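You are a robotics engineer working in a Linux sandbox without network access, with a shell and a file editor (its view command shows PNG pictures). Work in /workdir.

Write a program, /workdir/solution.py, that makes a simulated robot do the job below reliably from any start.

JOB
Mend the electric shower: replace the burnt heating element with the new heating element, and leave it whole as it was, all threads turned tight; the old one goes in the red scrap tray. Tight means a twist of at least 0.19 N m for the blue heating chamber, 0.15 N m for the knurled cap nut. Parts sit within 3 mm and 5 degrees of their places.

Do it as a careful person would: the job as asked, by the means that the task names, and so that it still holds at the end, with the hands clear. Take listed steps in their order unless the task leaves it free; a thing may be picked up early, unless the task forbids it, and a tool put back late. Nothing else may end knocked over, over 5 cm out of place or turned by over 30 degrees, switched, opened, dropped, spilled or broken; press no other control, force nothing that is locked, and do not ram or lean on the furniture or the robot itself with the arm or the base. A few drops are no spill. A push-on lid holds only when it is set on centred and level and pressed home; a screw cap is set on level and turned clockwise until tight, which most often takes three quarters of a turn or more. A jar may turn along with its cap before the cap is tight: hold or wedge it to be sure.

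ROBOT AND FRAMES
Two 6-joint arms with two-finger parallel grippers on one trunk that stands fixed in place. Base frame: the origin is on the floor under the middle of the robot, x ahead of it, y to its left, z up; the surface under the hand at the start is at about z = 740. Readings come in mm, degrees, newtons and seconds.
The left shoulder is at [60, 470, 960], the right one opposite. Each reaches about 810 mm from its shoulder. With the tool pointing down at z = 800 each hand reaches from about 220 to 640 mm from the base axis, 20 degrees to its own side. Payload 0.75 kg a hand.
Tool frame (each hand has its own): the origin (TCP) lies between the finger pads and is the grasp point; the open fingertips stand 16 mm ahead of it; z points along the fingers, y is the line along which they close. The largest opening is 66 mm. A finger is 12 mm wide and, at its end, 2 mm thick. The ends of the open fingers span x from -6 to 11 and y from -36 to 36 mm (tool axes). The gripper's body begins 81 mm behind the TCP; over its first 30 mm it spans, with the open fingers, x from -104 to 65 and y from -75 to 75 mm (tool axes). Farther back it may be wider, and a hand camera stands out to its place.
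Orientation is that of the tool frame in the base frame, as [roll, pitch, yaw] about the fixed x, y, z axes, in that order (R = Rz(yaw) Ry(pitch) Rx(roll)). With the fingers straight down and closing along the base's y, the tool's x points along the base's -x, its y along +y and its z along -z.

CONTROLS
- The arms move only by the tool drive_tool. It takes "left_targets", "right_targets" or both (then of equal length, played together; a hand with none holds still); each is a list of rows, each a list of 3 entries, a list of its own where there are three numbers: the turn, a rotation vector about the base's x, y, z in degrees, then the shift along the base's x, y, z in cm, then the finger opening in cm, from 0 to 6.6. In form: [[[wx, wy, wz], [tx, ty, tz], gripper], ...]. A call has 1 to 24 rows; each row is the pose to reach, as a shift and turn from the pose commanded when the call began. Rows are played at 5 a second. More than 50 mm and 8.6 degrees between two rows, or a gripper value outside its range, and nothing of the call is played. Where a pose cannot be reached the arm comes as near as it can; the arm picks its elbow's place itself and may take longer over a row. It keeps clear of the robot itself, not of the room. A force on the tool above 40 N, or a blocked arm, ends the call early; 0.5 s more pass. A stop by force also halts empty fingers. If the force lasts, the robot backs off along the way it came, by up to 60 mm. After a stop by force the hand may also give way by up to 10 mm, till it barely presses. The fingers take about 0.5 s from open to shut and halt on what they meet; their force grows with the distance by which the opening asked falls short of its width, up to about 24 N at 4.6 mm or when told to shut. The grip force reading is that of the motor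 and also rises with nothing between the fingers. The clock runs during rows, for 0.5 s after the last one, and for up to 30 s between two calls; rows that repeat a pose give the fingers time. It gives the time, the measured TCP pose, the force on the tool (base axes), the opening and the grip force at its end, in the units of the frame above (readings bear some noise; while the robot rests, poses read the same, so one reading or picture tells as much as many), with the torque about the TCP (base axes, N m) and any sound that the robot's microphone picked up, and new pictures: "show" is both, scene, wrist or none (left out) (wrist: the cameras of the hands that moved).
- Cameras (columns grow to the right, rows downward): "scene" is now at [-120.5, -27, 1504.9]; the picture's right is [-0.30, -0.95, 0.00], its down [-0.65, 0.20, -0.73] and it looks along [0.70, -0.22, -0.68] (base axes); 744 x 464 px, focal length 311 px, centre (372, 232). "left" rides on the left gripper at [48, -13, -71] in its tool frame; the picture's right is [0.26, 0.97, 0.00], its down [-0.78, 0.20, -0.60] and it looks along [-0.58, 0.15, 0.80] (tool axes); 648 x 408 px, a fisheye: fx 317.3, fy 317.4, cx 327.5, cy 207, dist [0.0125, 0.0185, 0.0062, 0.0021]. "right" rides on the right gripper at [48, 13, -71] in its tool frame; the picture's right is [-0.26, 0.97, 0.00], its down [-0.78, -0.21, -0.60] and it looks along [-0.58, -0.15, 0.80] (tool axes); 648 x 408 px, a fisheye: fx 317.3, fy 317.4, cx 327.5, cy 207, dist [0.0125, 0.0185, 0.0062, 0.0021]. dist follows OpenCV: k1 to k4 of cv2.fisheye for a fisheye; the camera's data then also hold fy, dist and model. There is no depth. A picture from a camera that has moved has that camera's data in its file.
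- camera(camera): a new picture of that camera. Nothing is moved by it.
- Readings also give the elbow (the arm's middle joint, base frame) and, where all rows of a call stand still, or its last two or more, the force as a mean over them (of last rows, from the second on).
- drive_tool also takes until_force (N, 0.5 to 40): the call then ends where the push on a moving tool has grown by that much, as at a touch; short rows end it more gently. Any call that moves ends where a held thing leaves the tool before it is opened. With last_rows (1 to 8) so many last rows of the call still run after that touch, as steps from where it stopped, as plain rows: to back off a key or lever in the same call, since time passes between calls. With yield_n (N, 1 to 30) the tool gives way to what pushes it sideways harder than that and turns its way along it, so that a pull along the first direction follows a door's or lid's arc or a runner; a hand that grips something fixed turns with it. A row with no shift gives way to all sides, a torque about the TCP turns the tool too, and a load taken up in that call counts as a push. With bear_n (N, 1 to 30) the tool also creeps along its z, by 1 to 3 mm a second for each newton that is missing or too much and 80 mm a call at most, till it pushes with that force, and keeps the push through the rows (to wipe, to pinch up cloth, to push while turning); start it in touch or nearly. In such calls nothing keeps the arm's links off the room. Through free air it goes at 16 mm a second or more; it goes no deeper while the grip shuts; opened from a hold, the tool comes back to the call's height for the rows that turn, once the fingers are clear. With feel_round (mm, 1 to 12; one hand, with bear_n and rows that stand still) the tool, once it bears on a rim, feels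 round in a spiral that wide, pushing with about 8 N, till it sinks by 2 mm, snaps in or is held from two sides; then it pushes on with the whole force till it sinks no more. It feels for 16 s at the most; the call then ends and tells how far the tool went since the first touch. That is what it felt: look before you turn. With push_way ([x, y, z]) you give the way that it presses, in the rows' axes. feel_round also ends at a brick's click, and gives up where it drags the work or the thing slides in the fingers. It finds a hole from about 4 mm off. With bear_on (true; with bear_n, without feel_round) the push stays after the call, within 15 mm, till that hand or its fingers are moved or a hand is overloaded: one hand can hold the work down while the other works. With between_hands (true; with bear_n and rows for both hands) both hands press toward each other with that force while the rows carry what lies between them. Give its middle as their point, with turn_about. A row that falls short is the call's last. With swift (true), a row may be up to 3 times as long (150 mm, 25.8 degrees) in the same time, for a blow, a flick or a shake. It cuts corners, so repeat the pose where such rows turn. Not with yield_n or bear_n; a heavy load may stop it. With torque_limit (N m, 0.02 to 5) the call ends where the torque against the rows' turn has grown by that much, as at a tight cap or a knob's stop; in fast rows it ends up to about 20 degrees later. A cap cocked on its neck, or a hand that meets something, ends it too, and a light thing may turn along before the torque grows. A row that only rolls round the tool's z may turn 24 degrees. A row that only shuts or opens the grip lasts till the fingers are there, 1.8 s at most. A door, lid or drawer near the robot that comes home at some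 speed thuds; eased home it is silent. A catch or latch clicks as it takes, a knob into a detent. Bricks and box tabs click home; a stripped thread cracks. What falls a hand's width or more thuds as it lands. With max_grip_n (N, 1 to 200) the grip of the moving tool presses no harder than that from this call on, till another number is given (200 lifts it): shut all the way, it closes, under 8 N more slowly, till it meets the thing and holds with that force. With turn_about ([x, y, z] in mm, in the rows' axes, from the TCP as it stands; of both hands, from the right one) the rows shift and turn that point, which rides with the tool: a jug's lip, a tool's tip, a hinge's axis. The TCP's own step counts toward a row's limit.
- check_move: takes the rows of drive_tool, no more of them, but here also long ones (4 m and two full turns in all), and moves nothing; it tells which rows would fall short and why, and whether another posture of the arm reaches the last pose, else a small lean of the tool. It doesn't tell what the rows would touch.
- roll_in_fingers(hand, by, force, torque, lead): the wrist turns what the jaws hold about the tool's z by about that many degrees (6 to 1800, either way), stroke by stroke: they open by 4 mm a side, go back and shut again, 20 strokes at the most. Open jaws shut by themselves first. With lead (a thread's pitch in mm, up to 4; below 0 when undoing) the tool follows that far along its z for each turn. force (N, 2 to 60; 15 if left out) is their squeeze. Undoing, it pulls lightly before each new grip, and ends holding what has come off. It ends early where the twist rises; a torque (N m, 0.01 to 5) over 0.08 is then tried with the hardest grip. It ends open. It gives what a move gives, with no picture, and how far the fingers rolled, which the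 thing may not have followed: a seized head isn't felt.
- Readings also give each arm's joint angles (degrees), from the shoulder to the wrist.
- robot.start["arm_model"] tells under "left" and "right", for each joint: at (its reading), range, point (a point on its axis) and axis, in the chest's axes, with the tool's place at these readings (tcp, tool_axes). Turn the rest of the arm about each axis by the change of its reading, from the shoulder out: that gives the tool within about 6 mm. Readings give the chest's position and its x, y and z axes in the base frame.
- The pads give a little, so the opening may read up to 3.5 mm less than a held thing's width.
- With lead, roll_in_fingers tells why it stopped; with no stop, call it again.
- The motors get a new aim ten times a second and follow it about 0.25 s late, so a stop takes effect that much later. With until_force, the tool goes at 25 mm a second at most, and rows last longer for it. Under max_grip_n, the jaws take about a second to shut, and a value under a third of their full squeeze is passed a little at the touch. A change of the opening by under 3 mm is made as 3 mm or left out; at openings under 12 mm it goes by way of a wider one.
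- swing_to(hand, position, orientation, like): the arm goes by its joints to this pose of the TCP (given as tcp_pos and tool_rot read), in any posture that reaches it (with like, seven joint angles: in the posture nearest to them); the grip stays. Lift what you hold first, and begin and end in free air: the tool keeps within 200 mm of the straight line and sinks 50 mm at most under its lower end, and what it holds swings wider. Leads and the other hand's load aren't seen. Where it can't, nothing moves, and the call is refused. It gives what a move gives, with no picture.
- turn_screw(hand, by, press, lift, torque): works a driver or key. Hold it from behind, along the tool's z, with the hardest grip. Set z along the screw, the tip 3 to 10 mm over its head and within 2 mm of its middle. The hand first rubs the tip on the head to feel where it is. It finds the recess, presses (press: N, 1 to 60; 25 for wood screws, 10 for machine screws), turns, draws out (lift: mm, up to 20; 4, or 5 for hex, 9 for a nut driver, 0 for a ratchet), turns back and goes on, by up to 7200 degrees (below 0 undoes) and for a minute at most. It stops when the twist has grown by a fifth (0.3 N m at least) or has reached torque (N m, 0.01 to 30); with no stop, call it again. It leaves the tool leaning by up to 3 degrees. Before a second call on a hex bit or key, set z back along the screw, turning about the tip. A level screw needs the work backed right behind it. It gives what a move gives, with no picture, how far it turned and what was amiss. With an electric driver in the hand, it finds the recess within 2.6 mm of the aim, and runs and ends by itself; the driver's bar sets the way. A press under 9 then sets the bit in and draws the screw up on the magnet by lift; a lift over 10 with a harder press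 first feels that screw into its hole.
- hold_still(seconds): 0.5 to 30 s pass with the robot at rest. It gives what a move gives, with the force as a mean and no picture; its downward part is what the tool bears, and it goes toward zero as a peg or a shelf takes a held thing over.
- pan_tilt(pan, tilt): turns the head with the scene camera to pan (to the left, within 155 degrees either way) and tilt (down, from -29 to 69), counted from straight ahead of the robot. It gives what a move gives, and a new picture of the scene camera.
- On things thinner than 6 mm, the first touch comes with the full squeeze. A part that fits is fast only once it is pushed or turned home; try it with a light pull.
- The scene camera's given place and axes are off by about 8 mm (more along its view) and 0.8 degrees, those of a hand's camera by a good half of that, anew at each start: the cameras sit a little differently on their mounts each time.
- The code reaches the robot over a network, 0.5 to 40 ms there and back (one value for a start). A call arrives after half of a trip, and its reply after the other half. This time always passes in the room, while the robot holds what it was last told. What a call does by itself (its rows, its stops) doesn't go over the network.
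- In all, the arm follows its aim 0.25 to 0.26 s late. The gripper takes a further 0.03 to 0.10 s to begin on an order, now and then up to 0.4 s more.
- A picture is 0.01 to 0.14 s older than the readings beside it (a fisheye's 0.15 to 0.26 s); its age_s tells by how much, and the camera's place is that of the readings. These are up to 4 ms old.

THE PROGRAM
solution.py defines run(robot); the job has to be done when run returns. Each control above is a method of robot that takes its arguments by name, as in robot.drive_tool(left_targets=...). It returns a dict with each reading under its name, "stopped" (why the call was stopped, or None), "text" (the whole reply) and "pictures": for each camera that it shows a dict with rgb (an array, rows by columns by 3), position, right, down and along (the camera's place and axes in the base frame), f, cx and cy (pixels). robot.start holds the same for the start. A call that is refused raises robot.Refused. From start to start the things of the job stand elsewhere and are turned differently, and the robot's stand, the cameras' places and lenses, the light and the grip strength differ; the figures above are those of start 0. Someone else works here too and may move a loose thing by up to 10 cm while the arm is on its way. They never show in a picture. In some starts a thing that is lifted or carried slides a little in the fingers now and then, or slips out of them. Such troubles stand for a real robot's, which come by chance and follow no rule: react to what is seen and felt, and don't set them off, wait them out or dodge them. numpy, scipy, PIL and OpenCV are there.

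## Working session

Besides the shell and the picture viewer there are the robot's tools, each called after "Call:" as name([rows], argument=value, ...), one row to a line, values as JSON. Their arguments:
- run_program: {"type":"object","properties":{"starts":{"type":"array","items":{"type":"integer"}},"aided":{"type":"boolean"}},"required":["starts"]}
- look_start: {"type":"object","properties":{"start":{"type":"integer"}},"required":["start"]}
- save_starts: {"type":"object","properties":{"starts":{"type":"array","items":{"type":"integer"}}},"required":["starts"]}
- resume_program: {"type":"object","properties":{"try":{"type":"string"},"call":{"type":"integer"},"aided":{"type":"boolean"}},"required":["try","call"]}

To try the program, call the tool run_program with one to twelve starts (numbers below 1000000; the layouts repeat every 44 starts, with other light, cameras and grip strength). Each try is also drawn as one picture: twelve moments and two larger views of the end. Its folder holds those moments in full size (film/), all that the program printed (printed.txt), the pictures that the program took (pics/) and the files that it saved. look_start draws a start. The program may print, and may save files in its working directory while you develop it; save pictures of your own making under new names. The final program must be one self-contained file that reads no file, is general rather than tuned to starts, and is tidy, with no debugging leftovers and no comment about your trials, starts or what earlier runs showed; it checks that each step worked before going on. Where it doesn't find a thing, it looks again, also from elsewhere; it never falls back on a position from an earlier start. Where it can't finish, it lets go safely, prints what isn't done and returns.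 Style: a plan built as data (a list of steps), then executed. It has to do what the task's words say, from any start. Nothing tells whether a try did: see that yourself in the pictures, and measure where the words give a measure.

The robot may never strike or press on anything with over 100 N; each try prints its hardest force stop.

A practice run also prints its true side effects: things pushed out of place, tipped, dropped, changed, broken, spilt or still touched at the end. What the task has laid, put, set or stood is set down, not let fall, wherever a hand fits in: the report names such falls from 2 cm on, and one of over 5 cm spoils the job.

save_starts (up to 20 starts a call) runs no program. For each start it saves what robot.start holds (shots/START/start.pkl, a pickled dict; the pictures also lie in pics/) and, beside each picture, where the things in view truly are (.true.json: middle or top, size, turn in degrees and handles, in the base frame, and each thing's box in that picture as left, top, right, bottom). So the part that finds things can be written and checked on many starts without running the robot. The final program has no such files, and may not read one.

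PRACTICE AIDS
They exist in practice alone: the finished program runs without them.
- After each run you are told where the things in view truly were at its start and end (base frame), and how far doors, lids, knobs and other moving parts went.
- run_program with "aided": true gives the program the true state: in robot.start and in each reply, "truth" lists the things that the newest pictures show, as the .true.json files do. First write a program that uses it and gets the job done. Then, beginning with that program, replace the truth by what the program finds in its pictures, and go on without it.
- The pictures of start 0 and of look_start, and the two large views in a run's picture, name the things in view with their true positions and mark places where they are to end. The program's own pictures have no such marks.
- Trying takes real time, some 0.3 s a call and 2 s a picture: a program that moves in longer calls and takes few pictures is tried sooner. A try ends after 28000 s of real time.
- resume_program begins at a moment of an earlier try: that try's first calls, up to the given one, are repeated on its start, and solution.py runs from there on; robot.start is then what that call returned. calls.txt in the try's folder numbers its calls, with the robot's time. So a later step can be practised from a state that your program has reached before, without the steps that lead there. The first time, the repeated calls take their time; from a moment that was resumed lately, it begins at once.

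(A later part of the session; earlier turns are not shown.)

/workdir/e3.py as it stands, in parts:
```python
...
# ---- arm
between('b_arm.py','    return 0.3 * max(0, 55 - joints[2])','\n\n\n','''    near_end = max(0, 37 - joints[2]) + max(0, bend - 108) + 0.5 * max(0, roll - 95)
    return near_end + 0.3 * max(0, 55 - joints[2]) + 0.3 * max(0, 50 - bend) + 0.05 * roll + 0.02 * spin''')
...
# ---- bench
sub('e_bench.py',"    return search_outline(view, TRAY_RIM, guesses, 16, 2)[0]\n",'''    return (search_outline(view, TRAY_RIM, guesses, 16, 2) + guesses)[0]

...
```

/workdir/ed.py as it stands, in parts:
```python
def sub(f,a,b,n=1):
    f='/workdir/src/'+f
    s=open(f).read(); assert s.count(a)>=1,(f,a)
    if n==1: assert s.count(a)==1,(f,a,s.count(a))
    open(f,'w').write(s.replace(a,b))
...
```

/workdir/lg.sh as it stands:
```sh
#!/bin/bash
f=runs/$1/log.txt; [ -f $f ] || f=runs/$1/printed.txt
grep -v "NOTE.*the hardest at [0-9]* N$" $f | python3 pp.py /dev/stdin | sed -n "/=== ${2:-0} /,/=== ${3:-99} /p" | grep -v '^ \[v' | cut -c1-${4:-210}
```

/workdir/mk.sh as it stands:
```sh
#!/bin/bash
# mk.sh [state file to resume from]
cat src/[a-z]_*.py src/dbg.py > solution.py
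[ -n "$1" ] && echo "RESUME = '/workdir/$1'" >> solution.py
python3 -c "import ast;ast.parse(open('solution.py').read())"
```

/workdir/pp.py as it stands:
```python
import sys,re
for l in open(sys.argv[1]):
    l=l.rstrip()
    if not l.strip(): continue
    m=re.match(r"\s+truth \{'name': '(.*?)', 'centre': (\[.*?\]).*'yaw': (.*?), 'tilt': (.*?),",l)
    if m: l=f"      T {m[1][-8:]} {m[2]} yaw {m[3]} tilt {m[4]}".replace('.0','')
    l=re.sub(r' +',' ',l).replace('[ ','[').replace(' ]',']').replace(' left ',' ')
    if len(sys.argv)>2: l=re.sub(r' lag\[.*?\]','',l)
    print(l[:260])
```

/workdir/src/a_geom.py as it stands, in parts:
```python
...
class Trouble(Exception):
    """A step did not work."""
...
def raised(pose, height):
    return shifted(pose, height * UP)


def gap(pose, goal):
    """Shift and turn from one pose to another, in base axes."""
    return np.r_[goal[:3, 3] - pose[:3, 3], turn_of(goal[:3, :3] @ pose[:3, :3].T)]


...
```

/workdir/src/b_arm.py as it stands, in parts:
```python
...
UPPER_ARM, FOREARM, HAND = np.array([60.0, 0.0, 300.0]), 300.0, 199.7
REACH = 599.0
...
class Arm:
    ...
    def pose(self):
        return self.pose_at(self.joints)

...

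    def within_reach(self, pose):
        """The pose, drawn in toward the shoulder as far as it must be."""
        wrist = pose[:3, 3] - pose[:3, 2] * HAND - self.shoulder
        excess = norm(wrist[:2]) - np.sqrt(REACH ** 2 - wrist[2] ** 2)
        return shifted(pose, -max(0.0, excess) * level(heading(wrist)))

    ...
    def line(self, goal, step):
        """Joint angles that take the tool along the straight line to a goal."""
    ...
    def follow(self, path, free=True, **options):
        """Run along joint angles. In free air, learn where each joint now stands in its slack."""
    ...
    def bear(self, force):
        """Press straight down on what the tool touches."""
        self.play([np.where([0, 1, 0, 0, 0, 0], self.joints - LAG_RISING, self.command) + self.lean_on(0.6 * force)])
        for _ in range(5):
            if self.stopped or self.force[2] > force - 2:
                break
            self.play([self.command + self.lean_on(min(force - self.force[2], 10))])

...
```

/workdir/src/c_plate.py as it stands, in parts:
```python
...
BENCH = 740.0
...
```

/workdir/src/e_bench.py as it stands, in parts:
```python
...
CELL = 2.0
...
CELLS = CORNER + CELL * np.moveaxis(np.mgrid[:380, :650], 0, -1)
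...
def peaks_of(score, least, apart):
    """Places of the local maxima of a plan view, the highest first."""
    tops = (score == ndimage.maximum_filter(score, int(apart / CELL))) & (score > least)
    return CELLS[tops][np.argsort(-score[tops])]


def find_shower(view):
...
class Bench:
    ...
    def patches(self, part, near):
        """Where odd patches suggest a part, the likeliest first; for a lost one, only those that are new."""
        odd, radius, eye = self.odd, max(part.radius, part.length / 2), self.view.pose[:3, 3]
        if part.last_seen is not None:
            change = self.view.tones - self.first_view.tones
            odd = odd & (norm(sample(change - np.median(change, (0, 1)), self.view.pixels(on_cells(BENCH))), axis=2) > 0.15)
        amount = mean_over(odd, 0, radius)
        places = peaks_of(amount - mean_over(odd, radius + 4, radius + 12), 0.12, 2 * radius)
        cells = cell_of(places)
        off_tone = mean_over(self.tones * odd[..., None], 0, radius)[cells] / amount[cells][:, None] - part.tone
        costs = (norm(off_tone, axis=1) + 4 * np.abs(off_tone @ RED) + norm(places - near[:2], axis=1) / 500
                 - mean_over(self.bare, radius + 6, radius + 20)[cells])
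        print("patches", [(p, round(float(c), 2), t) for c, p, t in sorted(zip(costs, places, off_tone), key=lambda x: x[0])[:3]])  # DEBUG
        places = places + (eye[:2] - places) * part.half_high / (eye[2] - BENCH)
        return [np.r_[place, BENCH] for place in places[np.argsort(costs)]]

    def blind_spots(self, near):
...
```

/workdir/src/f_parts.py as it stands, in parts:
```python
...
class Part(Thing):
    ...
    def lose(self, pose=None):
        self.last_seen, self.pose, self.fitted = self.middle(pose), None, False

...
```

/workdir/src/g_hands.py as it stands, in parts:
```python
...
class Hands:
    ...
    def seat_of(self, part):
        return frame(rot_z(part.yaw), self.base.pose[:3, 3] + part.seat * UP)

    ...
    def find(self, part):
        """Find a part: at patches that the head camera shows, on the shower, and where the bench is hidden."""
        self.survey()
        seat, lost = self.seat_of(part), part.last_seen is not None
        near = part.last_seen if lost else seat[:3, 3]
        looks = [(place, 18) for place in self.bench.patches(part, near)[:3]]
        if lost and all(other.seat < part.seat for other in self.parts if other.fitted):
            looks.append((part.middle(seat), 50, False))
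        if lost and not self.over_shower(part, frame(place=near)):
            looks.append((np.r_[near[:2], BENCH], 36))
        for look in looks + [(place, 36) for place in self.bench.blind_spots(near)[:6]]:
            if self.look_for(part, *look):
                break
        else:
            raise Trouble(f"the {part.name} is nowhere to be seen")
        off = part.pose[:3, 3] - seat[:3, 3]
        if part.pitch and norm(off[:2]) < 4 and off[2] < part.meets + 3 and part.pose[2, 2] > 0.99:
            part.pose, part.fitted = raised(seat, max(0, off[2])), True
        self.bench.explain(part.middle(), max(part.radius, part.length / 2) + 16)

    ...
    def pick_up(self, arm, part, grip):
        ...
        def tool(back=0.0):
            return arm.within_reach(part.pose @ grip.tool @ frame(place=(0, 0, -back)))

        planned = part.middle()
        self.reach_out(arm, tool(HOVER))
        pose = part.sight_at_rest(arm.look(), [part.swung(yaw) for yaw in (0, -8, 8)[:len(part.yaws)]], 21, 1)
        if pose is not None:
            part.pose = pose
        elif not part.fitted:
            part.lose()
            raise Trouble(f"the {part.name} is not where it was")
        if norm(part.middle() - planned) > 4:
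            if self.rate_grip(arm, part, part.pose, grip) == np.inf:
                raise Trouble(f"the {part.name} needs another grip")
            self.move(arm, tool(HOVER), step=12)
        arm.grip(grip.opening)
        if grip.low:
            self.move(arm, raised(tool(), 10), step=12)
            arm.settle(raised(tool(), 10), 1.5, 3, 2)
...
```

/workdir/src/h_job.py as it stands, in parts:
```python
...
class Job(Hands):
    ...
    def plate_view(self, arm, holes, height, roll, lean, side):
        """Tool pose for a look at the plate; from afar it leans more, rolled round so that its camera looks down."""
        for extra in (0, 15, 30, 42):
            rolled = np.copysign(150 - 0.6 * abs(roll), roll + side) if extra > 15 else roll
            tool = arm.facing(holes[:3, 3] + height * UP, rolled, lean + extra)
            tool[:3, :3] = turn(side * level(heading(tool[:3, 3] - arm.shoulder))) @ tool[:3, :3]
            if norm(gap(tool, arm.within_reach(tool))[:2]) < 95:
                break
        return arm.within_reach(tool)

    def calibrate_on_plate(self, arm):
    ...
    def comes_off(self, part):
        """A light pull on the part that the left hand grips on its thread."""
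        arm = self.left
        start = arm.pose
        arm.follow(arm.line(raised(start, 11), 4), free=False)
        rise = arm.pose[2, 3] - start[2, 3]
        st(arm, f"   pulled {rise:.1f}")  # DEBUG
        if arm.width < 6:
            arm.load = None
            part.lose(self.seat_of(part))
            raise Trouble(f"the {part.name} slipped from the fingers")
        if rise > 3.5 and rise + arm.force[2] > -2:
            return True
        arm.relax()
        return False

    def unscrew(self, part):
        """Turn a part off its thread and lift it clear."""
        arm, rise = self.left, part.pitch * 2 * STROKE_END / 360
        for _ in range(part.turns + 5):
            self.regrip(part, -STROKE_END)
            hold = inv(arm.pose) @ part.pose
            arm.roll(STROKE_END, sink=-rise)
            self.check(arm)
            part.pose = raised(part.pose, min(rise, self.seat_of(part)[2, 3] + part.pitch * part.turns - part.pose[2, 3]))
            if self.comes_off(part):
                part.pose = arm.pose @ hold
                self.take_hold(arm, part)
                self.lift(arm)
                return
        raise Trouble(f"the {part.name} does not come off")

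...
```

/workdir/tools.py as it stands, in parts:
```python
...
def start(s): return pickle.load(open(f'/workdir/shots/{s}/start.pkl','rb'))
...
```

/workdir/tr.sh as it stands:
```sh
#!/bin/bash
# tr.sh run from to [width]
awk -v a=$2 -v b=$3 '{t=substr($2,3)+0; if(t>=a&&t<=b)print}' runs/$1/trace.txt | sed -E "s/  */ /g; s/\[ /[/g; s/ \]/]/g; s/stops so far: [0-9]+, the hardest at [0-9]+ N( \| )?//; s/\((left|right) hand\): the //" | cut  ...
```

```bash
cd /workdir; cp -r src old/src_021; cat ed.py; python3 - <<'EOF'
from ed import *
# reach with spare
sub('b_arm.py','''    def within_reach(self, pose):
        """The pose, drawn in toward the shoulder as far as it must be."""
        wrist = pose[:3, 3] - pose[:3, 2] * HAND - self.shoulder
        excess = norm(wrist[:2]) - np.sqrt(REACH ** 2 - wrist[2] ** 2)
''','''    def within_reach(self, pose, spare=0.0):
        """The pose, drawn in toward the shoulder as far as it must be."""
        wrist = pose[:3, 3] - pose[:3, 2] * HAND - self.shoulder
        excess = norm(wrist[:2]) - np.sqrt((REACH - spare) ** 2 - wrist[2] ** 2)
''')
sub('h_job.py','''            if norm(gap(tool, arm.within_reach(tool))[:2]) < 95:
                break
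        return arm.within_reach(tool)
''','''            if norm(gap(tool, arm.within_reach(tool, 8))[:2]) < 95:
                break
        return arm.within_reach(tool, 8)
''')
# pull test
sub('h_job.py','''        start = arm.pose
        arm.follow(arm.line(raised(start, 11), 4), free=False)
''','''        start = arm.pose
        pull = np.clip(norm((start[:3, 3] - arm.shoulder)[:2]) / 45, 6.5, 11)
        arm.follow(arm.line(raised(start, pull), 4), free=False)
''')
sub('h_job.py','''        if rise > 3.5 and rise + arm.force[2] > -2:''','''        if not arm.stopped and rise > 3.5 and rise + arm.force[2] > -2:''')
sub('h_job.py','''            part.pose = raised(part.pose, min(rise, self.seat_of(part)[2, 3] + part.pitch * part.turns - part.pose[2, 3]))
            if self.comes_off(part):
''','''            to_go = self.seat_of(part)[2, 3] + part.pitch * part.turns - part.pose[2, 3] - rise
            part.pose = raised(part.pose, rise + min(0, to_go))
            if to_go < part.pitch and self.comes_off(part):
''')
sub('h_job.py','''                if not part.fitted:
                    part.lose()
                raise Trouble(f"no hand can get at the {part.name}")''','''                if not part.fitted:
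                    part.pose = None
                raise Trouble(f"no hand can get at the {part.name}")''')
sub('h_job.py','''    for _ in range(5):
        try:''','''    for _ in range(8):
        try:''')
# peaks
sub('e_bench.py','''    tops = (score == ndimage.maximum_filter(score, int(apart / CELL))) & (score > least)
    return CELLS[tops][np.argsort(-score[tops])]
''','''    tops = (score == ndimage.maximum_filter(score, int(apart / CELL))) & (score > least)
    places = CELLS[tops][np.argsort(-score[tops])]
    return places[[(norm(places[:i] - place, axis=1) > apart / 2).all() for i, place in enumerate(places)]]
''')
sub('e_bench.py','''        return [np.r_[place, BENCH] for place in places[np.argsort(costs)]]
''','''        return [np.r_[places[i], BENCH] for i in np.argsort(costs) if costs[i] < 0.8]
''')
sub('g_hands.py','part.pose[2, 2] > 0.99:\n            part.pose, part.fitted','part.pose[2, 2] > 0.95:\n            part.pose, part.fitted')
EOF
grep -h "^patches" runs/02[01]_*/log.txt | cut -c1-170 | awk 'NR%1==0' | sed -E 's/array//g; s/  */ /g' | head -70
```

```text
def sub(f,a,b,n=1):
    f='/workdir/src/'+f
    s=open(f).read(); assert s.count(a)>=1,(f,a)
    if n==1: assert s.count(a)==1,(f,a,s.count(a))
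    open(f,'w').write(s.replace(a,b))
def between(f,a,b,new):
    f='/workdir/src/'+f
    s=open(f).read(); assert s.count(a)==1,(f,a,s.count(a)); i=s.index(a); j=s.index(b,i+len(a)) if b else len(s)
    open(f,'w').write(s[:i]+new+s[j:])
patches [(([ 308., -206.]), -0.16, ([-0.06, -0.06, -0.01])), (([548., 148.]), 0.32, ([-0.06, -0.07, -0.04])), (([558., 248.]), 0.33, ([-0.13
patches [(([360., 204.]), -0.47, ([-0.16, -0.18, -0.14])), (([454., 522.]), 2.34, ([-0.55, -0.69, -1. ])), (([456., 522.]), 2.34, ([-0.55, 
patches [(([364., 186.]), -0.67, ([-0.06, -0.07, -0.02])), (([548., 376.]), 2.1, ([-1.16, -1.09, -0.92])), (([550., 376.]), 2.1, ([-1.16, -1
patches [(([326., 284.]), -0.89, ([-0.01, -0.02, -0.01]))]
patches [(([376., 222.]), -0.84, ([ 0.01, -0.01, -0.01]))]
patches [(([374., 222.]), -0.93, ([ 0. , -0.01, -0.01]))]
patches [(([262., 46.]), -0.03, ([0.01, 0.01, 0.05])), (([498., 176.]), 0.03, ([-0.05, -0.03, 0.01])), (([ 556., -216.]), 0.17, ([-0.03, -
patches [(([508., -32.]), 0.87, ([-0.2 , -0.21, -0.18])), (([496., 24.]), 1.02, ([-0.26, -0.29, -0.26]))]
patches [(([258., 126.]), 0.23, ([-0.23, -0.06, 0.15])), (([258., 128.]), 0.23, ([-0.23, -0.06, 0.15])), (([500., -32.]), 0.87, ([-0.2 , -
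patches [(([258., 126.]), 0.23, ([-0.23, -0.06, 0.15])), (([258., 128.]), 0.23, ([-0.23, -0.06, 0.15])), (([500., -32.]), 0.89, ([-0.21, -
patches [(([258., 126.]), 0.24, ([-0.24, -0.07, 0.15])), (([258., 128.]), 0.24, ([-0.24, -0.07, 0.15])), (([506., -34.]), 0.95, ([-0.23, -
patches [(([288., 52.]), -0.13, ([-0.13, -0.14, -0.13])), (([540., 218.]), 0.18, ([-0.01, -0.01, 0.03])), (([364., 442.]), 0.24, ([-0.05, 
patches [(([ 644., -376.]), 1.45, ([-0.14, -0.23, -0.35])), (([ 644., -378.]), 1.47, ([-0.14, -0.23, -0.35])), (([528., 660.]), 1.48, ([-0.0
patches [(([ 644., -378.]), 0.1, ([-0.15, -0.25, -0.37])), (([ 644., -380.]), 0.11, ([-0.15, -0.25, -0.37])), (([ 642., -380.]), 0.13, ([-0.
patches [(([ 860., -596.]), 1.28, ([-0.64, -0.7 , -0.79])), (([ 860., -598.]), 1.29, ([-0.64, -0.7 , -0.79])), (([ 858., -594.]), 1.3, ([-0.
patches [(([528., 662.]), 1.47, ([-0.05, -0.16, -0.36])), (([ 862., -596.]), 2.81, ([-0.64, -0.7 , -0.79])), (([ 860., -596.]), 2.82, ([-0.6
patches [(([578., -50.]), -0.09, ([-0.18, -0.21, -0.2 ])), (([638., 158.]), 0.29, ([-0.13, -0.14, -0.11])), (([646., 14.]), 0.4, ([-0.09, -
patches [(([464., 582.]), 2.37, ([ 0.1 , -0.01, -0.33])), (([466., 582.]), 2.37, ([ 0.1 , -0.01, -0.33])), (([468., 582.]), 2.37, ([ 0.1 , -
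```

```bash
cd /workdir; ./mk.sh; echo "STOP=4" >> solution.py
```

```text
(no output)
```

Call:
run_program(starts=[0,1,2,3,4,5,6,7,8,9,10,11], aided=true)

```text
start 0: the program ran to its end; ended at 160 s after 105 calls; force stops 0; side effects: none; picture: runs/022_start0/film.png
truly, at the start (base frame, mm): grey spray plate middle [425.0, 45.0, 840.0], turned -90.0 degrees; new heating element middle [297.0, -214.0, 749.0], turned 53.0 degrees; knurled cap nut middle [425.0, 45.0, 868.0], turned -90.0 degrees; scrap top [417.0, -110.0, 744.0], turned 44.0 degrees; red scrap tray middle [417.0, -110.0, 752.0], turned 44.0 degrees; red grommet middle [480.0, -360.0, 749.0], turned -90.0 degrees; notched timber block middle [310.0, -400.0, 765.0], turned -86.0 degrees; punched steel stud middle [465.0, -440.0, 757.0], turned -3.0 degrees; leaflet middle [616.0, 43.0, 873.0], turned -93.0 degrees
truly, at the end (base frame, mm): grey spray plate middle [425.0, 45.0, 840.0], turned -90.0 degrees; new heating element middle [409.0, 184.0, 763.0], turned -25.0 degrees; knurled cap nut middle [425.0, 45.0, 868.0], turned -90.0 degrees; scrap top [417.0, -110.0, 744.0], turned 44.0 degrees; leaflet middle [616.0, 43.0, 873.0], turned -93.0 degrees; red scrap tray middle [417.0, -110.0, 752.0], turned 44.0 degrees; notched timber block middle [310.0, -400.0, 765.0], turned -86.0 degrees; punched steel stud middle [465.0, -440.0, 757.0], turned -3.0 degrees; yellow conduit middle [394.0, -635.0, 762.0], turned -90.0 degrees; head track middle [310.0, -660.0, 755.0], turned -92.0 degrees; red grommet middle [480.0, -360.0, 749.0], turned -90.0 degrees

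start 1: the program ran to its end; ended at 132 s after 98 calls; force stops 0; side effects: none; picture: runs/022_start1/film.png
truly, at the start (base frame, mm): grey spray plate middle [425.0, 45.0, 840.0], turned -90.0 degrees; new heating element middle [270.0, 22.0, 749.0], turned -171.0 degrees; knurled cap nut middle [425.0, 45.0, 868.0], turned -90.0 degrees; scrap top [354.0, -153.0, 744.0], turned -36.0 degrees; red scrap tray middle [354.0, -153.0, 752.0], turned -36.0 degrees; notched timber block middle [310.0, -400.0, 765.0], turned -86.0 degrees
truly, at the end (base frame, mm): grey spray plate middle [425.0, 45.0, 840.0], turned -90.0 degrees; new heating element middle [380.0, 183.0, 763.0], turned 117.0 degrees; knurled cap nut middle [425.0, 45.0, 868.0], turned -90.0 degrees; scrap top [354.0, -153.0, 744.0], turned -36.0 degrees; notched timber block middle [310.0, -400.0, 765.0], turned -86.0 degrees; red scrap tray middle [354.0, -153.0, 752.0], turned -36.0 degrees; punched steel stud middle [465.0, -440.0, 757.0], turned -3.0 degrees; leaflet middle [679.0, -6.0, 873.0], turned -76.0 degrees; yellow conduit middle [394.0, -635.0, 762.0], turned -90.0 degrees; head track middle [310.0, -660.0, 755.0], turned -92.0 degrees; red grommet middle [480.0, -360.0, 749.0], turned -90.0 degrees

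start 2: the program ran to its end; ended at 145 s after 87 calls; force stops 0; side effects: none; picture: runs/022_start2/film.png
truly, at the start (base frame, mm): grey spray plate middle [475.0, 195.0, 840.0], turned -90.0 degrees; new heating element middle [409.0, 80.0, 749.0], turned -47.0 degrees; knurled cap nut middle [475.0, 195.0, 868.0], turned -90.0 degrees; scrap top [391.0, -78.0, 744.0], turned -67.0 degrees; red scrap tray middle [391.0, -78.0, 752.0], turned -67.0 degrees; notched timber block middle [360.0, -250.0, 765.0], turned -86.0 degrees; red grommet middle [530.0, -210.0, 749.0], turned -90.0 degrees
truly, at the end (base frame, mm): grey spray plate middle [475.0, 195.0, 840.0], turned -90.0 degrees; new heating element middle [482.0, 346.0, 763.0], turned -76.0 degrees; knurled cap nut middle [475.0, 195.0, 868.0], turned -90.0 degrees; scrap top [391.0, -78.0, 744.0], turned -67.0 degrees; head track middle [360.0, -510.0, 755.0], turned -92.0 degrees; yellow conduit middle [444.0, -485.0, 762.0], turned -90.0 degrees; leaflet middle [702.0, 72.0, 873.0], turned -97.0 degrees; notched timber block middle [360.0, -250.0, 765.0], turned -86.0 degrees; punched steel stud middle [515.0, -290.0, 757.0], turned -3.0 degrees; red scrap tray middle [391.0, -78.0, 752.0], turned -67.0 degrees

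start 3: the program ran to its end; ended at 137 s after 96 calls; force stops 0; side effects: none; picture: runs/022_start3/film.png
truly, at the start (base frame, mm): grey spray plate middle [475.0, 95.0, 840.0], turned -90.0 degrees; new heating element middle [379.0, -27.0, 749.0], turned -177.0 degrees; knurled cap nut middle [475.0, 95.0, 868.0], turned -90.0 degrees; scrap top [482.0, -68.0, 744.0], turned -105.0 degrees; red scrap tray middle [482.0, -68.0, 752.0], turned -105.0 degrees; notched timber block middle [360.0, -350.0, 765.0], turned -86.0 degrees
truly, at the end (base frame, mm): grey spray plate middle [475.0, 95.0, 840.0], turned -90.0 degrees; new heating element middle [438.0, 247.0, 763.0], turned 127.0 degrees; knurled cap nut middle [475.0, 95.0, 868.0], turned -90.0 degrees; scrap top [482.0, -68.0, 744.0], turned -105.0 degrees; leaflet middle [713.0, 194.0, 873.0], turned -84.0 degrees; red scrap tray middle [482.0, -68.0, 752.0], turned -105.0 degrees; notched timber block middle [360.0, -350.0, 765.0], turned -86.0 degrees; head track middle [360.0, -610.0, 755.0], turned -92.0 degrees; yellow conduit middle [444.0, -585.0, 762.0], turned -90.0 degrees; punched steel stud middle [515.0, -390.0, 757.0], turned -3.0 degrees; red grommet middle [530.0, -310.0, 749.0], turned -90.0 degrees

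start 4: the program ran to its end; ended at 203 s after 127 calls; force stops 0; side effects: none; picture: runs/022_start4/film.png
truly, at the start (base frame, mm): grey spray plate middle [425.0, 145.0, 840.0], turned -90.0 degrees; new heating element middle [314.0, 136.0, 749.0], turned 166.0 degrees; knurled cap nut middle [425.0, 145.0, 868.0], turned -90.0 degrees; scrap top [356.0, -16.0, 744.0], turned 148.0 degrees; red scrap tray middle [356.0, -16.0, 752.0], turned 148.0 degrees; notched timber block middle [310.0, -300.0, 765.0], turned -86.0 degrees; red grommet middle [480.0, -260.0, 749.0], turned -90.0 degrees
truly, at the end (base frame, mm): grey spray plate middle [425.0, 145.0, 840.0], turned -90.0 degrees; new heating element middle [430.0, 299.0, 763.0], turned -106.0 degrees; knurled cap nut middle [425.0, 145.0, 868.0], turned -90.0 degrees; scrap top [356.0, -16.0, 744.0], turned 148.0 degrees; leaflet middle [713.0, 194.0, 873.0], turned -96.0 degrees; head track middle [310.0, -560.0, 755.0], turned -92.0 degrees; yellow conduit middle [394.0, -535.0, 762.0], turned -90.0 degrees; red scrap tray middle [356.0, -16.0, 752.0], turned 148.0 degrees; notched timber block middle [310.0, -300.0, 765.0], turned -86.0 degrees; punched steel stud middle [465.0, -340.0, 757.0], turned -3.0 degrees; red grommet middle [480.0, -260.0, 749.0], turned -90.0 degrees
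trouble (stand the new element ready): the fingers missed the new element

start 5: the program ran to its end; ended at 129 s after 95 calls; force stops 1, the hardest at 40 N; side effects: none; picture: runs/022_start5/film.png
truly, at the start (base frame, mm): grey spray plate middle [425.0, 45.0, 840.0], turned -90.0 degrees; new heating element middle [314.0, 60.0, 749.0], turned -102.0 degrees; knurled cap nut middle [425.0, 45.0, 868.0], turned -90.0 degrees; scrap top [371.0, -178.0, 744.0], turned -37.0 degrees; red scrap tray middle [371.0, -178.0, 752.0], turned -37.0 degrees; leaflet middle [604.0, -72.0, 873.0], turned -88.0 degrees; notched timber block middle [310.0, -400.0, 765.0], turned -86.0 degrees; red grommet middle [480.0, -360.0, 749.0], turned -90.0 degrees; punched steel stud middle [465.0, -440.0, 757.0], turned -3.0 degrees
truly, at the end (base frame, mm): grey spray plate middle [425.0, 45.0, 840.0], turned -90.0 degrees; new heating element middle [425.0, 186.0, 763.0], turned -61.0 degrees; knurled cap nut middle [425.0, 45.0, 868.0], turned -90.0 degrees; scrap top [371.0, -178.0, 744.0], turned -37.0 degrees; leaflet middle [604.0, -72.0, 873.0], turned -88.0 degrees; notched timber block middle [310.0, -400.0, 765.0], turned -86.0 degrees; punched steel stud middle [465.0, -440.0, 757.0], turned -3.0 degrees; yellow conduit middle [394.0, -635.0, 762.0], turned -90.0 degrees; head track middle [310.0, -660.0, 755.0], turned -92.0 degrees; red grommet middle [480.0, -360.0, 749.0], turned -90.0 degrees; red scrap tray middle [371.0, -178.0, 752.0], turned -37.0 degrees

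start 6: the program ran to its end; ended at 179 s after 112 calls; force stops 1, the hardest at 40 N; side effects: none; picture: runs/022_start6/film.png
truly, at the start (base frame, mm): grey spray plate middle [269.0, 262.0, 840.0], turned -45.0 degrees; new heating element middle [275.0, 45.0, 749.0], turned -46.0 degrees; knurled cap nut middle [269.0, 262.0, 868.0], turned -45.0 degrees; scrap top [402.0, 97.0, 744.0], turned -3.0 degrees; leaflet middle [476.0, 413.0, 873.0], turned -53.0 degrees; head track middle [686.0, -318.0, 755.0], turned -47.0 degrees; notched timber block middle [502.0, -134.0, 765.0], turned -41.0 degrees; red scrap tray middle [402.0, 97.0, 752.0], turned -3.0 degrees
truly, at the end (base frame, mm): grey spray plate middle [269.0, 262.0, 840.0], turned -45.0 degrees; new heating element middle [315.0, 133.0, 763.0], turned -60.0 degrees; knurled cap nut middle [269.0, 262.0, 868.0], turned -45.0 degrees; scrap top [402.0, 97.0, 744.0], turned -3.0 degrees; red scrap tray middle [402.0, 97.0, 752.0], turned -3.0 degrees; leaflet middle [476.0, 413.0, 873.0], turned -53.0 degrees; red grommet middle [594.0, 14.0, 749.0], turned -45.0 degrees; notched timber block middle [502.0, -134.0, 765.0], turned -41.0 degrees; punched steel stud middle [640.0, -53.0, 757.0], turned 42.0 degrees

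start 7: the program ran to its end; ended at 112 s after 80 calls; force stops 0; side effects: none; picture: runs/022_start7/film.png
truly, at the start (base frame, mm): grey spray plate middle [425.0, 95.0, 840.0], turned -90.0 degrees; new heating element middle [399.0, -5.0, 749.0], turned -67.0 degrees; knurled cap nut middle [425.0, 95.0, 868.0], turned -90.0 degrees; scrap top [318.0, -164.0, 744.0], turned -75.0 degrees; red scrap tray middle [318.0, -164.0, 752.0], turned -75.0 degrees; notched timber block middle [310.0, -350.0, 765.0], turned -86.0 degrees
truly, at the end (base frame, mm): grey spray plate middle [425.0, 95.0, 840.0], turned -90.0 degrees; new heating element middle [423.0, 249.0, 763.0], turned -34.0 degrees; knurled cap nut middle [425.0, 95.0, 868.0], turned -90.0 degrees; scrap top [318.0, -164.0, 744.0], turned -75.0 degrees; leaflet middle [678.0, 151.0, 873.0], turned -94.0 degrees; notched timber block middle [310.0, -350.0, 765.0], turned -86.0 degrees; yellow conduit middle [394.0, -585.0, 762.0], turned -90.0 degrees; head track middle [310.0, -610.0, 755.0], turned -92.0 degrees; punched steel stud middle [465.0, -390.0, 757.0], turned -3.0 degrees; red grommet middle [480.0, -310.0, 749.0], turned -90.0 degrees; red scrap tray middle [318.0, -164.0, 752.0], turned -75.0 degrees

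start 8: the program ran to its end; ended at 147 s after 106 calls; force stops 0; side effects: none; picture: runs/022_start8/film.png
truly, at the start (base frame, mm): grey spray plate middle [475.0, 95.0, 840.0], turned -90.0 degrees; new heating element middle [391.0, -10.0, 749.0], turned -145.0 degrees; knurled cap nut middle [475.0, 95.0, 868.0], turned -90.0 degrees; scrap top [471.0, -122.0, 744.0], turned 164.0 degrees; red scrap tray middle [471.0, -122.0, 752.0], turned 164.0 degrees; notched timber block middle [360.0, -350.0, 765.0], turned -86.0 degrees; red grommet middle [530.0, -310.0, 749.0], turned -90.0 degrees; punched steel stud middle [515.0, -390.0, 757.0], turned -3.0 degrees
truly, at the end (base frame, mm): grey spray plate middle [475.0, 95.0, 840.0], turned -90.0 degrees; new heating element middle [461.0, 236.0, 763.0], turned -62.0 degrees; knurled cap nut middle [475.0, 95.0, 868.0], turned -90.0 degrees; scrap top [471.0, -122.0, 744.0], turned 164.0 degrees; notched timber block middle [360.0, -350.0, 765.0], turned -86.0 degrees; leaflet middle [776.0, 79.0, 873.0], turned -87.0 degrees; head track middle [360.0, -610.0, 755.0], turned -92.0 degrees; yellow conduit middle [444.0, -585.0, 762.0], turned -90.0 degrees; punched steel stud middle [515.0, -390.0, 757.0], turned -3.0 degrees; red scrap tray middle [471.0, -122.0, 752.0], turned 164.0 degrees; red grommet middle [530.0, -310.0, 749.0], turned -90.0 degrees

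start 9: the program ran to its end; ended at 160 s after 106 calls; force stops 1, the hardest at 40 N; side effects: none; picture: runs/022_start9/film.png
truly, at the start (base frame, mm): grey spray plate middle [425.0, 45.0, 840.0], turned -90.0 degrees; new heating element middle [559.0, -58.0, 749.0], turned 16.0 degrees; knurled cap nut middle [425.0, 45.0, 868.0], turned -90.0 degrees; scrap top [368.0, -206.0, 744.0], turned -64.0 degrees; red scrap tray middle [368.0, -206.0, 752.0], turned -64.0 degrees; notched timber block middle [310.0, -400.0, 765.0], turned -86.0 degrees; red grommet middle [480.0, -360.0, 749.0], turned -90.0 degrees; punched steel stud middle [465.0, -440.0, 757.0], turned -3.0 degrees; leaflet middle [713.0, -39.0, 873.0], turned -86.0 degrees
truly, at the end (base frame, mm): grey spray plate middle [425.0, 45.0, 840.0], turned -90.0 degrees; new heating element middle [424.0, 187.0, 763.0], turned -59.0 degrees; knurled cap nut middle [425.0, 45.0, 868.0], turned -90.0 degrees; scrap top [368.0, -206.0, 744.0], turned -64.0 degrees; notched timber block middle [310.0, -400.0, 765.0], turned -86.0 degrees; punched steel stud middle [465.0, -440.0, 757.0], turned -3.0 degrees; leaflet middle [713.0, -39.0, 873.0], turned -86.0 degrees; yellow conduit middle [394.0, -635.0, 762.0], turned -90.0 degrees; head track middle [310.0, -660.0, 755.0], turned -92.0 degrees; red grommet middle [480.0, -360.0, 749.0], turned -90.0 degrees; red scrap tray middle [368.0, -206.0, 752.0], turned -64.0 degrees

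start 10: the program ran to its end; ended at 168 s after 116 calls; force stops 1, the hardest at 40 N; side effects: none; picture: runs/022_start10/film.png
truly, at the start (base frame, mm): grey spray plate middle [425.0, 45.0, 840.0], turned -90.0 degrees; new heating element middle [281.0, -100.0, 749.0], turned -26.0 degrees; knurled cap nut middle [425.0, 45.0, 868.0], turned -90.0 degrees; scrap top [491.0, -95.0, 744.0], turned -88.0 degrees; red scrap tray middle [491.0, -95.0, 752.0], turned -88.0 degrees; notched timber block middle [310.0, -400.0, 765.0], turned -86.0 degrees
truly, at the end (base frame, mm): grey spray plate middle [425.0, 45.0, 840.0], turned -90.0 degrees; new heating element middle [423.0, 188.0, 763.0], turned -80.0 degrees; knurled cap nut middle [425.0, 45.0, 868.0], turned -90.0 degrees; scrap top [491.0, -95.0, 744.0], turned -88.0 degrees; red scrap tray middle [491.0, -95.0, 752.0], turned -88.0 degrees; notched timber block middle [310.0, -400.0, 765.0], turned -86.0 degrees; punched steel stud middle [465.0, -440.0, 757.0], turned -3.0 degrees; leaflet middle [695.0, -60.0, 873.0], turned -97.0 degrees; yellow conduit middle [394.0, -635.0, 762.0], turned -90.0 degrees; head track middle [310.0, -660.0, 755.0], turned -92.0 degrees; red grommet middle [480.0, -360.0, 749.0], turned -90.0 degrees
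trouble (stand the new element ready): the new element is not where it was

start 11: the program ran to its end; ended at 136 s after 101 calls; force stops 0; side effects: none; picture: runs/022_start11/film.png
truly, at the start (base frame, mm): grey spray plate middle [425.0, 45.0, 840.0], turned -90.0 degrees; new heating element middle [278.0, -11.0, 749.0], turned 101.0 degrees; knurled cap nut middle [425.0, 45.0, 868.0], turned -90.0 degrees; scrap top [362.0, -141.0, 744.0], turned -18.0 degrees; red scrap tray middle [362.0, -141.0, 752.0], turned -18.0 degrees; notched timber block middle [310.0, -400.0, 765.0], turned -86.0 degrees; red grommet middle [480.0, -360.0, 749.0], turned -90.0 degrees; punched steel stud middle [465.0, -440.0, 757.0], turned -3.0 degrees; leaflet middle [667.0, 67.0, 873.0], turned -75.0 degrees
truly, at the end (base frame, mm): grey spray plate middle [425.0, 45.0, 840.0], turned -90.0 degrees; new heating element middle [398.0, 191.0, 763.0], turned 110.0 degrees; knurled cap nut middle [425.0, 45.0, 868.0], turned -90.0 degrees; scrap top [362.0, -141.0, 744.0], turned -18.0 degrees; leaflet middle [667.0, 67.0, 873.0], turned -75.0 degrees; notched timber block middle [310.0, -400.0, 765.0], turned -86.0 degrees; red scrap tray middle [362.0, -141.0, 752.0], turned -18.0 degrees; punched steel stud middle [465.0, -440.0, 757.0], turned -3.0 degrees; yellow conduit middle [394.0, -635.0, 762.0], turned -90.0 degrees; head track middle [310.0, -660.0, 755.0], turned -92.0 degrees; red grommet middle [480.0, -360.0, 749.0], turned -90.0 degrees
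```

```bash
cd /workdir; for s in 0 1 2 3 4 5 6 7 8 9 10 11; do echo "-- $s"; grep -h "cal right\|right stand\|stopped\|trouble\|choose" runs/022_start$s/log.txt | sed -E 's/  */ /g' | cut -c1-190; done
```

```text
-- 0
cal right [ 0. 0.07 0.33 -0.37 0.91 4.32 -0.92 -1.89 4.12 0.13 -0.31 0.19 5.57 -8.64 -4.56] [0.63 0.98 0.89 0.86 0.93 0.73] 7
right stand p[7.47 3.9 0. ] z[0. 0. 1.] yaw0.4 [7.11 7.21 0. 0. 0. 0.45]
 choose new element 78.7 ('right', 45, 'p[ 314.05 -216.55 755.34] z[-0.41 0.29 -0.87] yaw144.3', 36.0)
 choose new element 10.0 ('left', 0, 'p[298.16 173.77 756.97] z[ 0.12 0.7 -0.71] yaw-100.0', 38.0)
-- 1
cal right [ 0. 0.03 0.12 -3.65 0.5 -2.8 1.87 -6.23 -6.08 0.2 -0.43 -0.14 14.53 -17.64 2.53] [0.57 0.63 1.28 0.73 0.92 0.23] 7
right stand p[ 1.42 -1.42 0. ] z[0. 0. 1.] yaw0.3 [1.23 0.83 0. 0. 0. 0.3 ]
 choose new element 36.5 ('left', 25, 'p[277.6 16.24 756.84] z[ 0. 0. -1.] yaw99.2', 36.0)
 choose new element 14.0 ('left', 0, 'p[425.41 205.5 756.97] z[-0.54 -0.45 -0.71] yaw40.0', 38.0)
-- 2
cal right [-0. 0.18 0.24 -6.07 -1.42 -0.55 6.2 -3.03 -9.37 0.35 0.39 -0.03 23.55 -9.55 0.65] [0.38 0.38 0.69 1.06 0.76 0.58] 7
right stand p[-15.21 7.45 0. ] z[0. 0. 1.] yaw2.2 [-22.27 26.34 0. 0. 0. 2.18]
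 choose new element 13.4 ('left', 0, 'p[398.15 71.22 758.06] z[ 0.51 0.49 -0.71] yaw-135.8', 38.0)
-- 3
cal right [-0. -0.15 0.09 0.27 -0.82 -3.16 -5.49 1.1 6.97 -0.28 -0.53 -0.16 2.31 13.82 3.33] [0.55 0.37 1.09 0.46 0.58 0.59] 7
right stand p[-22.26 -2.03 0. ] z[0. 0. 1.] yaw-2.3 [-18.8 -21.26 0. 0. 0. -2.3 ]
 choose new element 40.9 ('left', 25, 'p[356.85 -37.8 757.17] z[-0. 0. -1.] yaw-89.4', 36.0)
 choose new element 10.3 ('left', 0, 'p[455.33 246.36 756.97] z[-0.35 -0.61 -0.71] yaw60.0', 38.0)
-- 4
cal right [ 0. 0.14 -0.23 -3.12 1.21 -3.83 -3.37 -2.51 -0.3 0.29 0.03 -0.18 6.18 -11. 3.38] [0.35 0.87 1.09 0.49 1.5 0.52] 7
right stand p[-9.21 0.58 0. ] z[0. 0. 1.] yaw1.4 [-12.67 11.24 0. 0. 0. 1.41]
 choose new element 61.0 ('left', 25, 'p[311.47 139.73 754.9 ] z[ 0.16 0.62 -0.77] yaw75.2', 36.0)
trouble (stand the new element ready): the fingers missed the new element
 choose new element 59.7 ('left', 25, 'p[311.71 143.69 757.06] z[ 0.18 0.62 -0.77] yaw-106.0', 36.0)
 choose new element 8.4 ('left', 0, 'p[348.61 317.41 756.97] z[-0.35 -0.61 -0.71] yaw60.0', 38.0)
-- 5
cal right [-0. 0.22 0.19 -1.2 -1.34 -2.93 2.62 -0.48 -9.2 0.09 0.13 -0.15 4.24 0.19 3. ] [1. 0.38 2.03 1.64 0.84 0.86] 7
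right stand p[-3.07 -0.21 0. ] z[0. 0. 1.] yaw1.1 [-3.97 8.19 0. 0. 0. 1.11]
 choose new element 43.7 ('left', 25, 'p[311.42 66.46 758.99] z[ 0.25 -0.05 -0.97] yaw169.2', 36.0)
 NOTE 86.8 stopped in row 2 (left hand): the force on the tool passed its limit at 40 N (the readings are from after the stop); the commanded pose is now the measured one
 choose new element 14.0 ('left', 0, 'p[325.72 191.26 756.97] z[ 0.35 0.61 -0.71] yaw-120.0', 38.0)
-- 6
cal right [ -0. -0.24 -0.42 2.2 3.56 -1.8 -0.58 -1.07 -1.16 -0.02 -0.43 -0.1 -17.53 -10.78 1.93] [0.5 0.7 0.55 0.53 1.31 0.49] 7
right stand p[19.29 -1.69 0. ] z[0. 0. 1.] yaw0.4 [17.38 0.11 0. 0. 0. 0.41]
 choose new element 56.1 ('left', 25, 'p[276.1 47.68 757.18] z[-0. -0. -1.] yaw-135.8', 36.0)
 NOTE 135.8 stopped in row 2 (left hand): the force on the tool passed its limit at 40 N (the readings are from after the stop); the commanded pose is now the measured one
 choose new element 44.4 ('left', 0, 'p[520.26 105.8 757.32] z[ 0.5 0.42 -0.75] yaw-140.0', 38.0)
-- 7
cal right [-0. -0.03 -0.05 -0.58 0.37 2.14 -5.69 -1.34 4.44 -0.07 -0.01 0.12 7.57 1.37 -2.24] [0.6 0.54 0.67 0.59 0.77 0.41] 7
right stand p[ 1.67 -0.71 0. ] z[0. 0. 1.] yaw0.0 [ 1.65 -0.63 0. 0. 0. 0.01]
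 choose new element 26.9 ('left', 0, 'p[380.84 -15.74 757.79] z[ 0.61 0.25 -0.75] yaw-157.9', 38.0)
-- 8
cal right [ -0. -0.02 0.34 -1.28 2.42 0.03 -0.05 -0.43 6.85 0.14 0.08 0. -1.07 -13.68 -0.23] [0.63 0.4 0.72 0.68 0.45 0.52] 7
right stand p[ 0.29 -2.01 0. ] z[0. 0. 1.] yaw-0.3 [ 0.83 -4.79 0. 0. 0. -0.34]
 choose new element 53.3 ('left', 25, 'p[381. -19.4 756.64] z[ 0.22 0.14 -0.97] yaw33.7', 66.0)
 choose new element 9.1 ('left', 0, 'p[378.27 227.31 756.97] z[ 0.35 0.61 -0.71] yaw-120.0', 38.0)
-- 9
cal right [ 0. 0.18 -0.4 -0.6 -0.08 -1.64 -0.19 -2.64 0.68 0.31 -0.03 -0.1 4.75 -0.72 1.7 ] [0.34 0.58 0.94 0.55 0.98 0.87] 7
right stand p[-0.07 1.95 0. ] z[0. 0. 1.] yaw0.7 [-0.65 7.42 0. 0. 0. 0.73]
 choose new element 126.3 ('right', 45, 'p[558.86 -59.88 763.07] z[ 0.39 0.13 -0.91] yaw108.3', 36.0)
 choose new element 30.6 ('left', 0, 'p[304.45 -92.97 757.32] z[-0.11 -0.65 -0.75] yaw80.0', 38.0)
 NOTE 138.0 stopped in row 2 (left hand): the force on the tool passed its limit at 40 N (the readings are from after the stop); the commanded pose is now the measured one
-- 10
cal right [-0. 0.19 0.16 -2.38 0.65 1.47 -3.04 1.81 4.63 0.03 0.12 0.09 9.12 -8.12 -1.75] [0.71 0.57 1.28 0.79 0.75 0.59] 7
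right stand p[-23.01 -2.57 0. ] z[0. 0. 1.] yaw-0.8 [-22.49 -8.75 0. 0. 0. -0.83]
 choose new element 54.3 ('left', 25, 'p[ 255.8 -114.99 757.59] z[-0.23 -0.44 -0.87] yaw62.4', 36.0)
trouble (stand the new element ready): the new element is not where it was
 choose new element 55.5 ('left', 25, 'p[ 272.18 -166.24 756.45] z[-0.16 -0.62 -0.77] yaw75.4', 36.0)
 NOTE 119.6 stopped in row 2 (left hand): the force on the tool passed its limit at 40 N (the readings are from after the stop); the commanded pose is now the measured one
 choose new element 16.7 ('left', 0, 'p[374.19 195.62 756.97] z[ 0.54 0.45 -0.71] yaw-140.0', 38.0)
-- 11
cal right [ -0. -0.19 -0.23 3.26 -0.72 -2.29 -0.66 2.63 2.61 -0.51 -0.17 -0.13 -15.06 19.2 2.63] [1.39 0.97 1.96 0.7 0.49 0.24] 7
right stand p[-2.48 -6.73 0. ] z[0. 0. 1.] yaw-0.9 [ -1.64 -13.66 0. 0. 0. -0.94]
 choose new element 54.7 ('left', 25, 'p[273.52 -17.05 755.73] z[-0.05 0.25 -0.97] yaw100.4', 66.0)
 choose new element 14.3 ('left', 0, 'p[339.94 192.34 756.97] z[-0.71 -0. -0.71] yaw0.0', 38.0)
```

```bash
cd /workdir; ./lg.sh 022_start5 3 4; ./tr.sh 022_start5 80 92; ./lg.sh 022_start4 3 4 | head -20
```

```text
=== 3 stand the new element ready: call 51 t=None cpu=3
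tray 0.84 [370. -168.] 55.0
patches [(array([324., 66.]), -0.22, array([-0.11, -0.11, -0.07])), (array([572., 134.]), 0.13, array([-0.01, 0.01, 0.05])), (array([536., -110.]), 0.23, array([0.01, 0.02, 0.06]))]
 sight new element [(0.75, 0.02), (0.74, 0.02), (0.52, 0.02), (0.5, 1.0), (0.5, 1.0)] p[339.77 61.08 749.7] z[-0.98 0.19 0.02] yaw-100.8
 choose new element 43.7 ('left', 25, 'p[311.42 66.46 758.99] z[0.25 -0.05 -0.97] yaw169.2', 36.0)
 sight new element [(0.73, 0.01), (0.68, 0.01), (0.48, 0.02)] p[338.94 61.52 749.99] z[-0.98 0.19 0.01] yaw-100.7
 NOTE 86.8 stopped in row 2 (left hand): the force on the tool passed its limit at 40 N (the readings are from after the stop); the commanded pose is now the measured one
 gripped t=87.7 p[312.63 66.14 758.03] tilt[14.86 -2.64] F[0.4 -0.5 0.1] T[0.02 0.03 0.03] w16.5
 T grey spray plate [425.0, 45.0, 840.0] yaw -90.0 tilt 0
 T new heating element [316.0, 59.0, 750.0] yaw -100.0 tilt 90
 T blue heating chamber [425.0, 45.0, 828.0] yaw -90.0 tilt 0
 T knurled cap nut [425.0, 45.0, 868.0] yaw -90.0 tilt 0
 T red scrap tray [371.0, -178.0, 752.0] yaw -37.0 tilt 0
 sight new element [(0.34, 0.02)] p[346.99 228.02 777.83] z[-0.5 -0.87 0.02] yaw-30.1
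 sight new element [(0.67, 0.26), (0.66, 0.42), (0.66, 0.22), (0.63, 0.04), (0.62, 0.03)] p[347.07 229.19 770.03] z[-0.46 -0.85 0.26] yaw-28.5
 hold changed by [-0.02 1.46 -6.15 -11.66 6.51 2.14]
 set down [331.86 203.35 756.79] True t=99.1 p[332.53 203.58 758.77] tilt[14.25 23.81] F[-2.3 1.3 13.] T[-0.02 0.12 0.] w16.5
 T new heating element [335.0, 206.0, 752.0] yaw -34.0 tilt 98
 choose new element 14.0 ('left', 0, 'p[325.72 191.26 756.97] z[0.35 0.61 -0.71] yaw-120.0', 38.0)
 sight new element [(0.63, 0.02), (0.53, 0.02), (0.45, 0.02)] p[351.89 232.12 748.41] z[-0.62 -0.79 0.02] yaw-38.1
 gripped t=111.3 p[324.1 195.43 758.26] tilt[25.37 31.91] F[0.1 -0.3 0.1] T[-0.03 0.02 -0.01] w16.3
 T new heating element [335.0, 206.0, 749.0] yaw -40.0 tilt 89
 sight new element [(0.71, 1.0)] p[425.28 190.35 772.09] z[-0.01 0.01 1.] yaw-58.6
 hold changed by [-0.15 -0.69 1.49 -0.66 -0.72 0.92]
 set down [433.57 195.97 784.67] True t=125.9 p[434.96 195.86 784.97] tilt[-34.71 -19.06] F[-2. 2.5 10.3] T[0.19 0.26 -0.11] w16.3
 T new heating element [425.0, 186.0, 763.0] yaw -61.0 tilt 0
done: stand the new element ready
=== 4 take off the cap nut: call 95 t=128.9 cpu=8
#58 t=80.4 l n5 p[304.41 67.4 788.41] z[0.25 -0.05 -0.97] j[63.6 32.5 99.2 -15.9 39.7 62.3] lag[-0.34 0.32 -0.27 0.92 0.38 -1.24] F[0.9 -0.2 1.6] T[0.03 0.03 0.02] w65.9 
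#59 t=81.1 l n1 p[304.42 67.49 788.31] z[0.25 -0.05 -0.97] j[63.6 32.5 99.2 -15.9 39.7 62.3] lag[-0.12 0.31 -0.04 0.22 0.3 -0.22] F[0.8 -0.6 1.] T[0.06 0.06 0.04] w65.9 
#61 t=82.2 l n2 p[304.73 67.71 788.13] z[0.25 -0.05 -0.97] j[63.6 32.5 99.3 -16.2 39.6 62.7] lag[0.04 1.15 0.41 -0.24 -0.03 0.39] F[1.1 -1.4 -0.6] T[0.05 0.02 0.05] w36.0 
#62 t=83.3 l n3 p[310.6 68.16 768.38] z[0.26 -0.04 -0.96] j[63.2 35.4 98.7 -17.9 37.5 64.3] lag[0.24 0.3 0.98 -0.41 0.16 0.51] F[-0.2 1.3 0.9] T[0.06 0.05 0.05] w36.0 
#63 t=84.9 l n5 p[311.86 66.1 757.73] z[0.26 -0.04 -0.96] j[63.1 37.1 98.1 -18.4 36.5 65.] lag[0.21 0.38 0.34 -0.25 0.69 0.34] F[-2.5 3.7 4.3] T[0.13 0.04 0.05] w36.3 
#64 t=86.0 l n3 p[311.87 65.79 757.58] z[0.26 -0.05 -0.96] j[63.1 37.1 98.1 -18.2 36.3 64.5] lag[0.18 -0.13 -0.35 -0.19 0.95 -0.06] F[-4.1 5.2 16.6] T[0.47 0.12 0.14] w36.6 
#65 t=86.8 l n2 p[311.47 64.89 757.75] z[0.26 -0.05 -0.96] j[63.3 37.1 98. -18.6 36.3 64.9] lag[0. 0. 0. 0. 0. 0.] F[-0.7 0. 1.7] T[0.01 0. 0.05] w30.4 stopped in row 2 force on the tool passed its limit at 40 N (the readings are from 
#66 t=87.7 l n2 p[312.63 66.14 758.03] z[0.26 -0.05 -0.96] j[63. 37.1 98. -18.3 36.5 64.5] lag[-0.22 1.1 0.31 0.34 0.24 -0.39] F[0.4 -0.5 0.1] T[0.02 0.03 0.03] w16.5 
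#67 t=89.5 l n6 p[312.86 63.5 781.43] z[0.26 -0.06 -0.96] j[63.1 34.1 98. -17. 38.6 62.8] lag[-0.19 1.11 0.25 0.26 0.06 -0.42] F[0.1 -0.8 -2.2] T[-0.09 -0.02 -0.06] w16.5 
=== 3 stand the new element ready: call 62 t=None cpu=3
tray 0.84 [362. -20.] 59.99999999999999
patches [(array([318., 136.]), 0.04, array([-0.18, -0.21, -0.2])), (array([624., 16.]), 0.07, array([-0. , -0. , 0.03])), (array([634., 148.]), 0.29, array([-0.06, -0.07, -0.05]))]
 sight new element [(0.85, 0.02), (0.83, 0.02), (0.55, -0.11), (0.52, -0.11), (0.51, 0.02)] p[305.15 115.7 748.89] z[0.25 0.97 0.02] yaw165.2
 choose new element 61.0 ('left', 25, 'p[311.47 139.73 754.9] z[0.16 0.62 -0.77] yaw75.2', 36.0)
 sight new element [(0.84, 0.02), (0.84, 0.02), (0.74, 0.03)] p[305.48 116.2 748.21] z[0.25 0.97 0.02] yaw165.4
trouble (stand the new element ready): the fingers missed the new element
tray 0.84 [362. -20.] 59.99999999999999
patches [(array([312., 128.]), 0.09, array([-0.27, -0.32, -0.33])), (array([876., -420.]), 2.02, array([-0.24, -0.31, -0.3])), (array([878., -460.]), 2.3, array([-0.19, -0.26, -0.28]))]
 sight new element [(0.74, 0.02), (0.7, 0.02), (0.48, -0.11), (0.47, -0.11), (0.44, -0.11)] p[303.8 116.13 747.74] z[0.28 0.96 0.02] yaw164.0
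 choose new element 59.7 ('left', 25, 'p[311.71 143.69 757.06] z[0.18 0.62 -0.77] yaw-106.0', 36.0)
 sight new element [(0.77, 0.02), (0.65, 0.03), (0.57, 0.02)] p[304.64 116.48 747.91] z[0.26 0.97 0.02] yaw165.2
 gripped t=158.9 p[312.61 143.05 758.32] tilt[9.56 35.71] F[-0.1 -0.2 0.6] T[0.06 0.06 0.01] w16.4
 T grey spray plate [425.0, 145.0, 840.0] yaw -90.0 tilt 0
 T new heating element [314.0, 136.0, 749.0] yaw 164.0 tilt 89
 T blue heating chamber [425.0, 145.0, 828.0] yaw -90.0 tilt 0
 T knurled cap nut [425.0, 145.0, 868.0] yaw -90.0 tilt 0
 T red scrap tray [356.0, -16.0, 752.0] yaw 148.0 tilt 0
 sight new element [(0.78, 0.02)] p[325.14 280.94 777.54] z[0.52 0.86 0.02] yaw148.8
 hold changed by [-0.93 -0.24 -0.65 -0.92 -1.26 -1.44]
```

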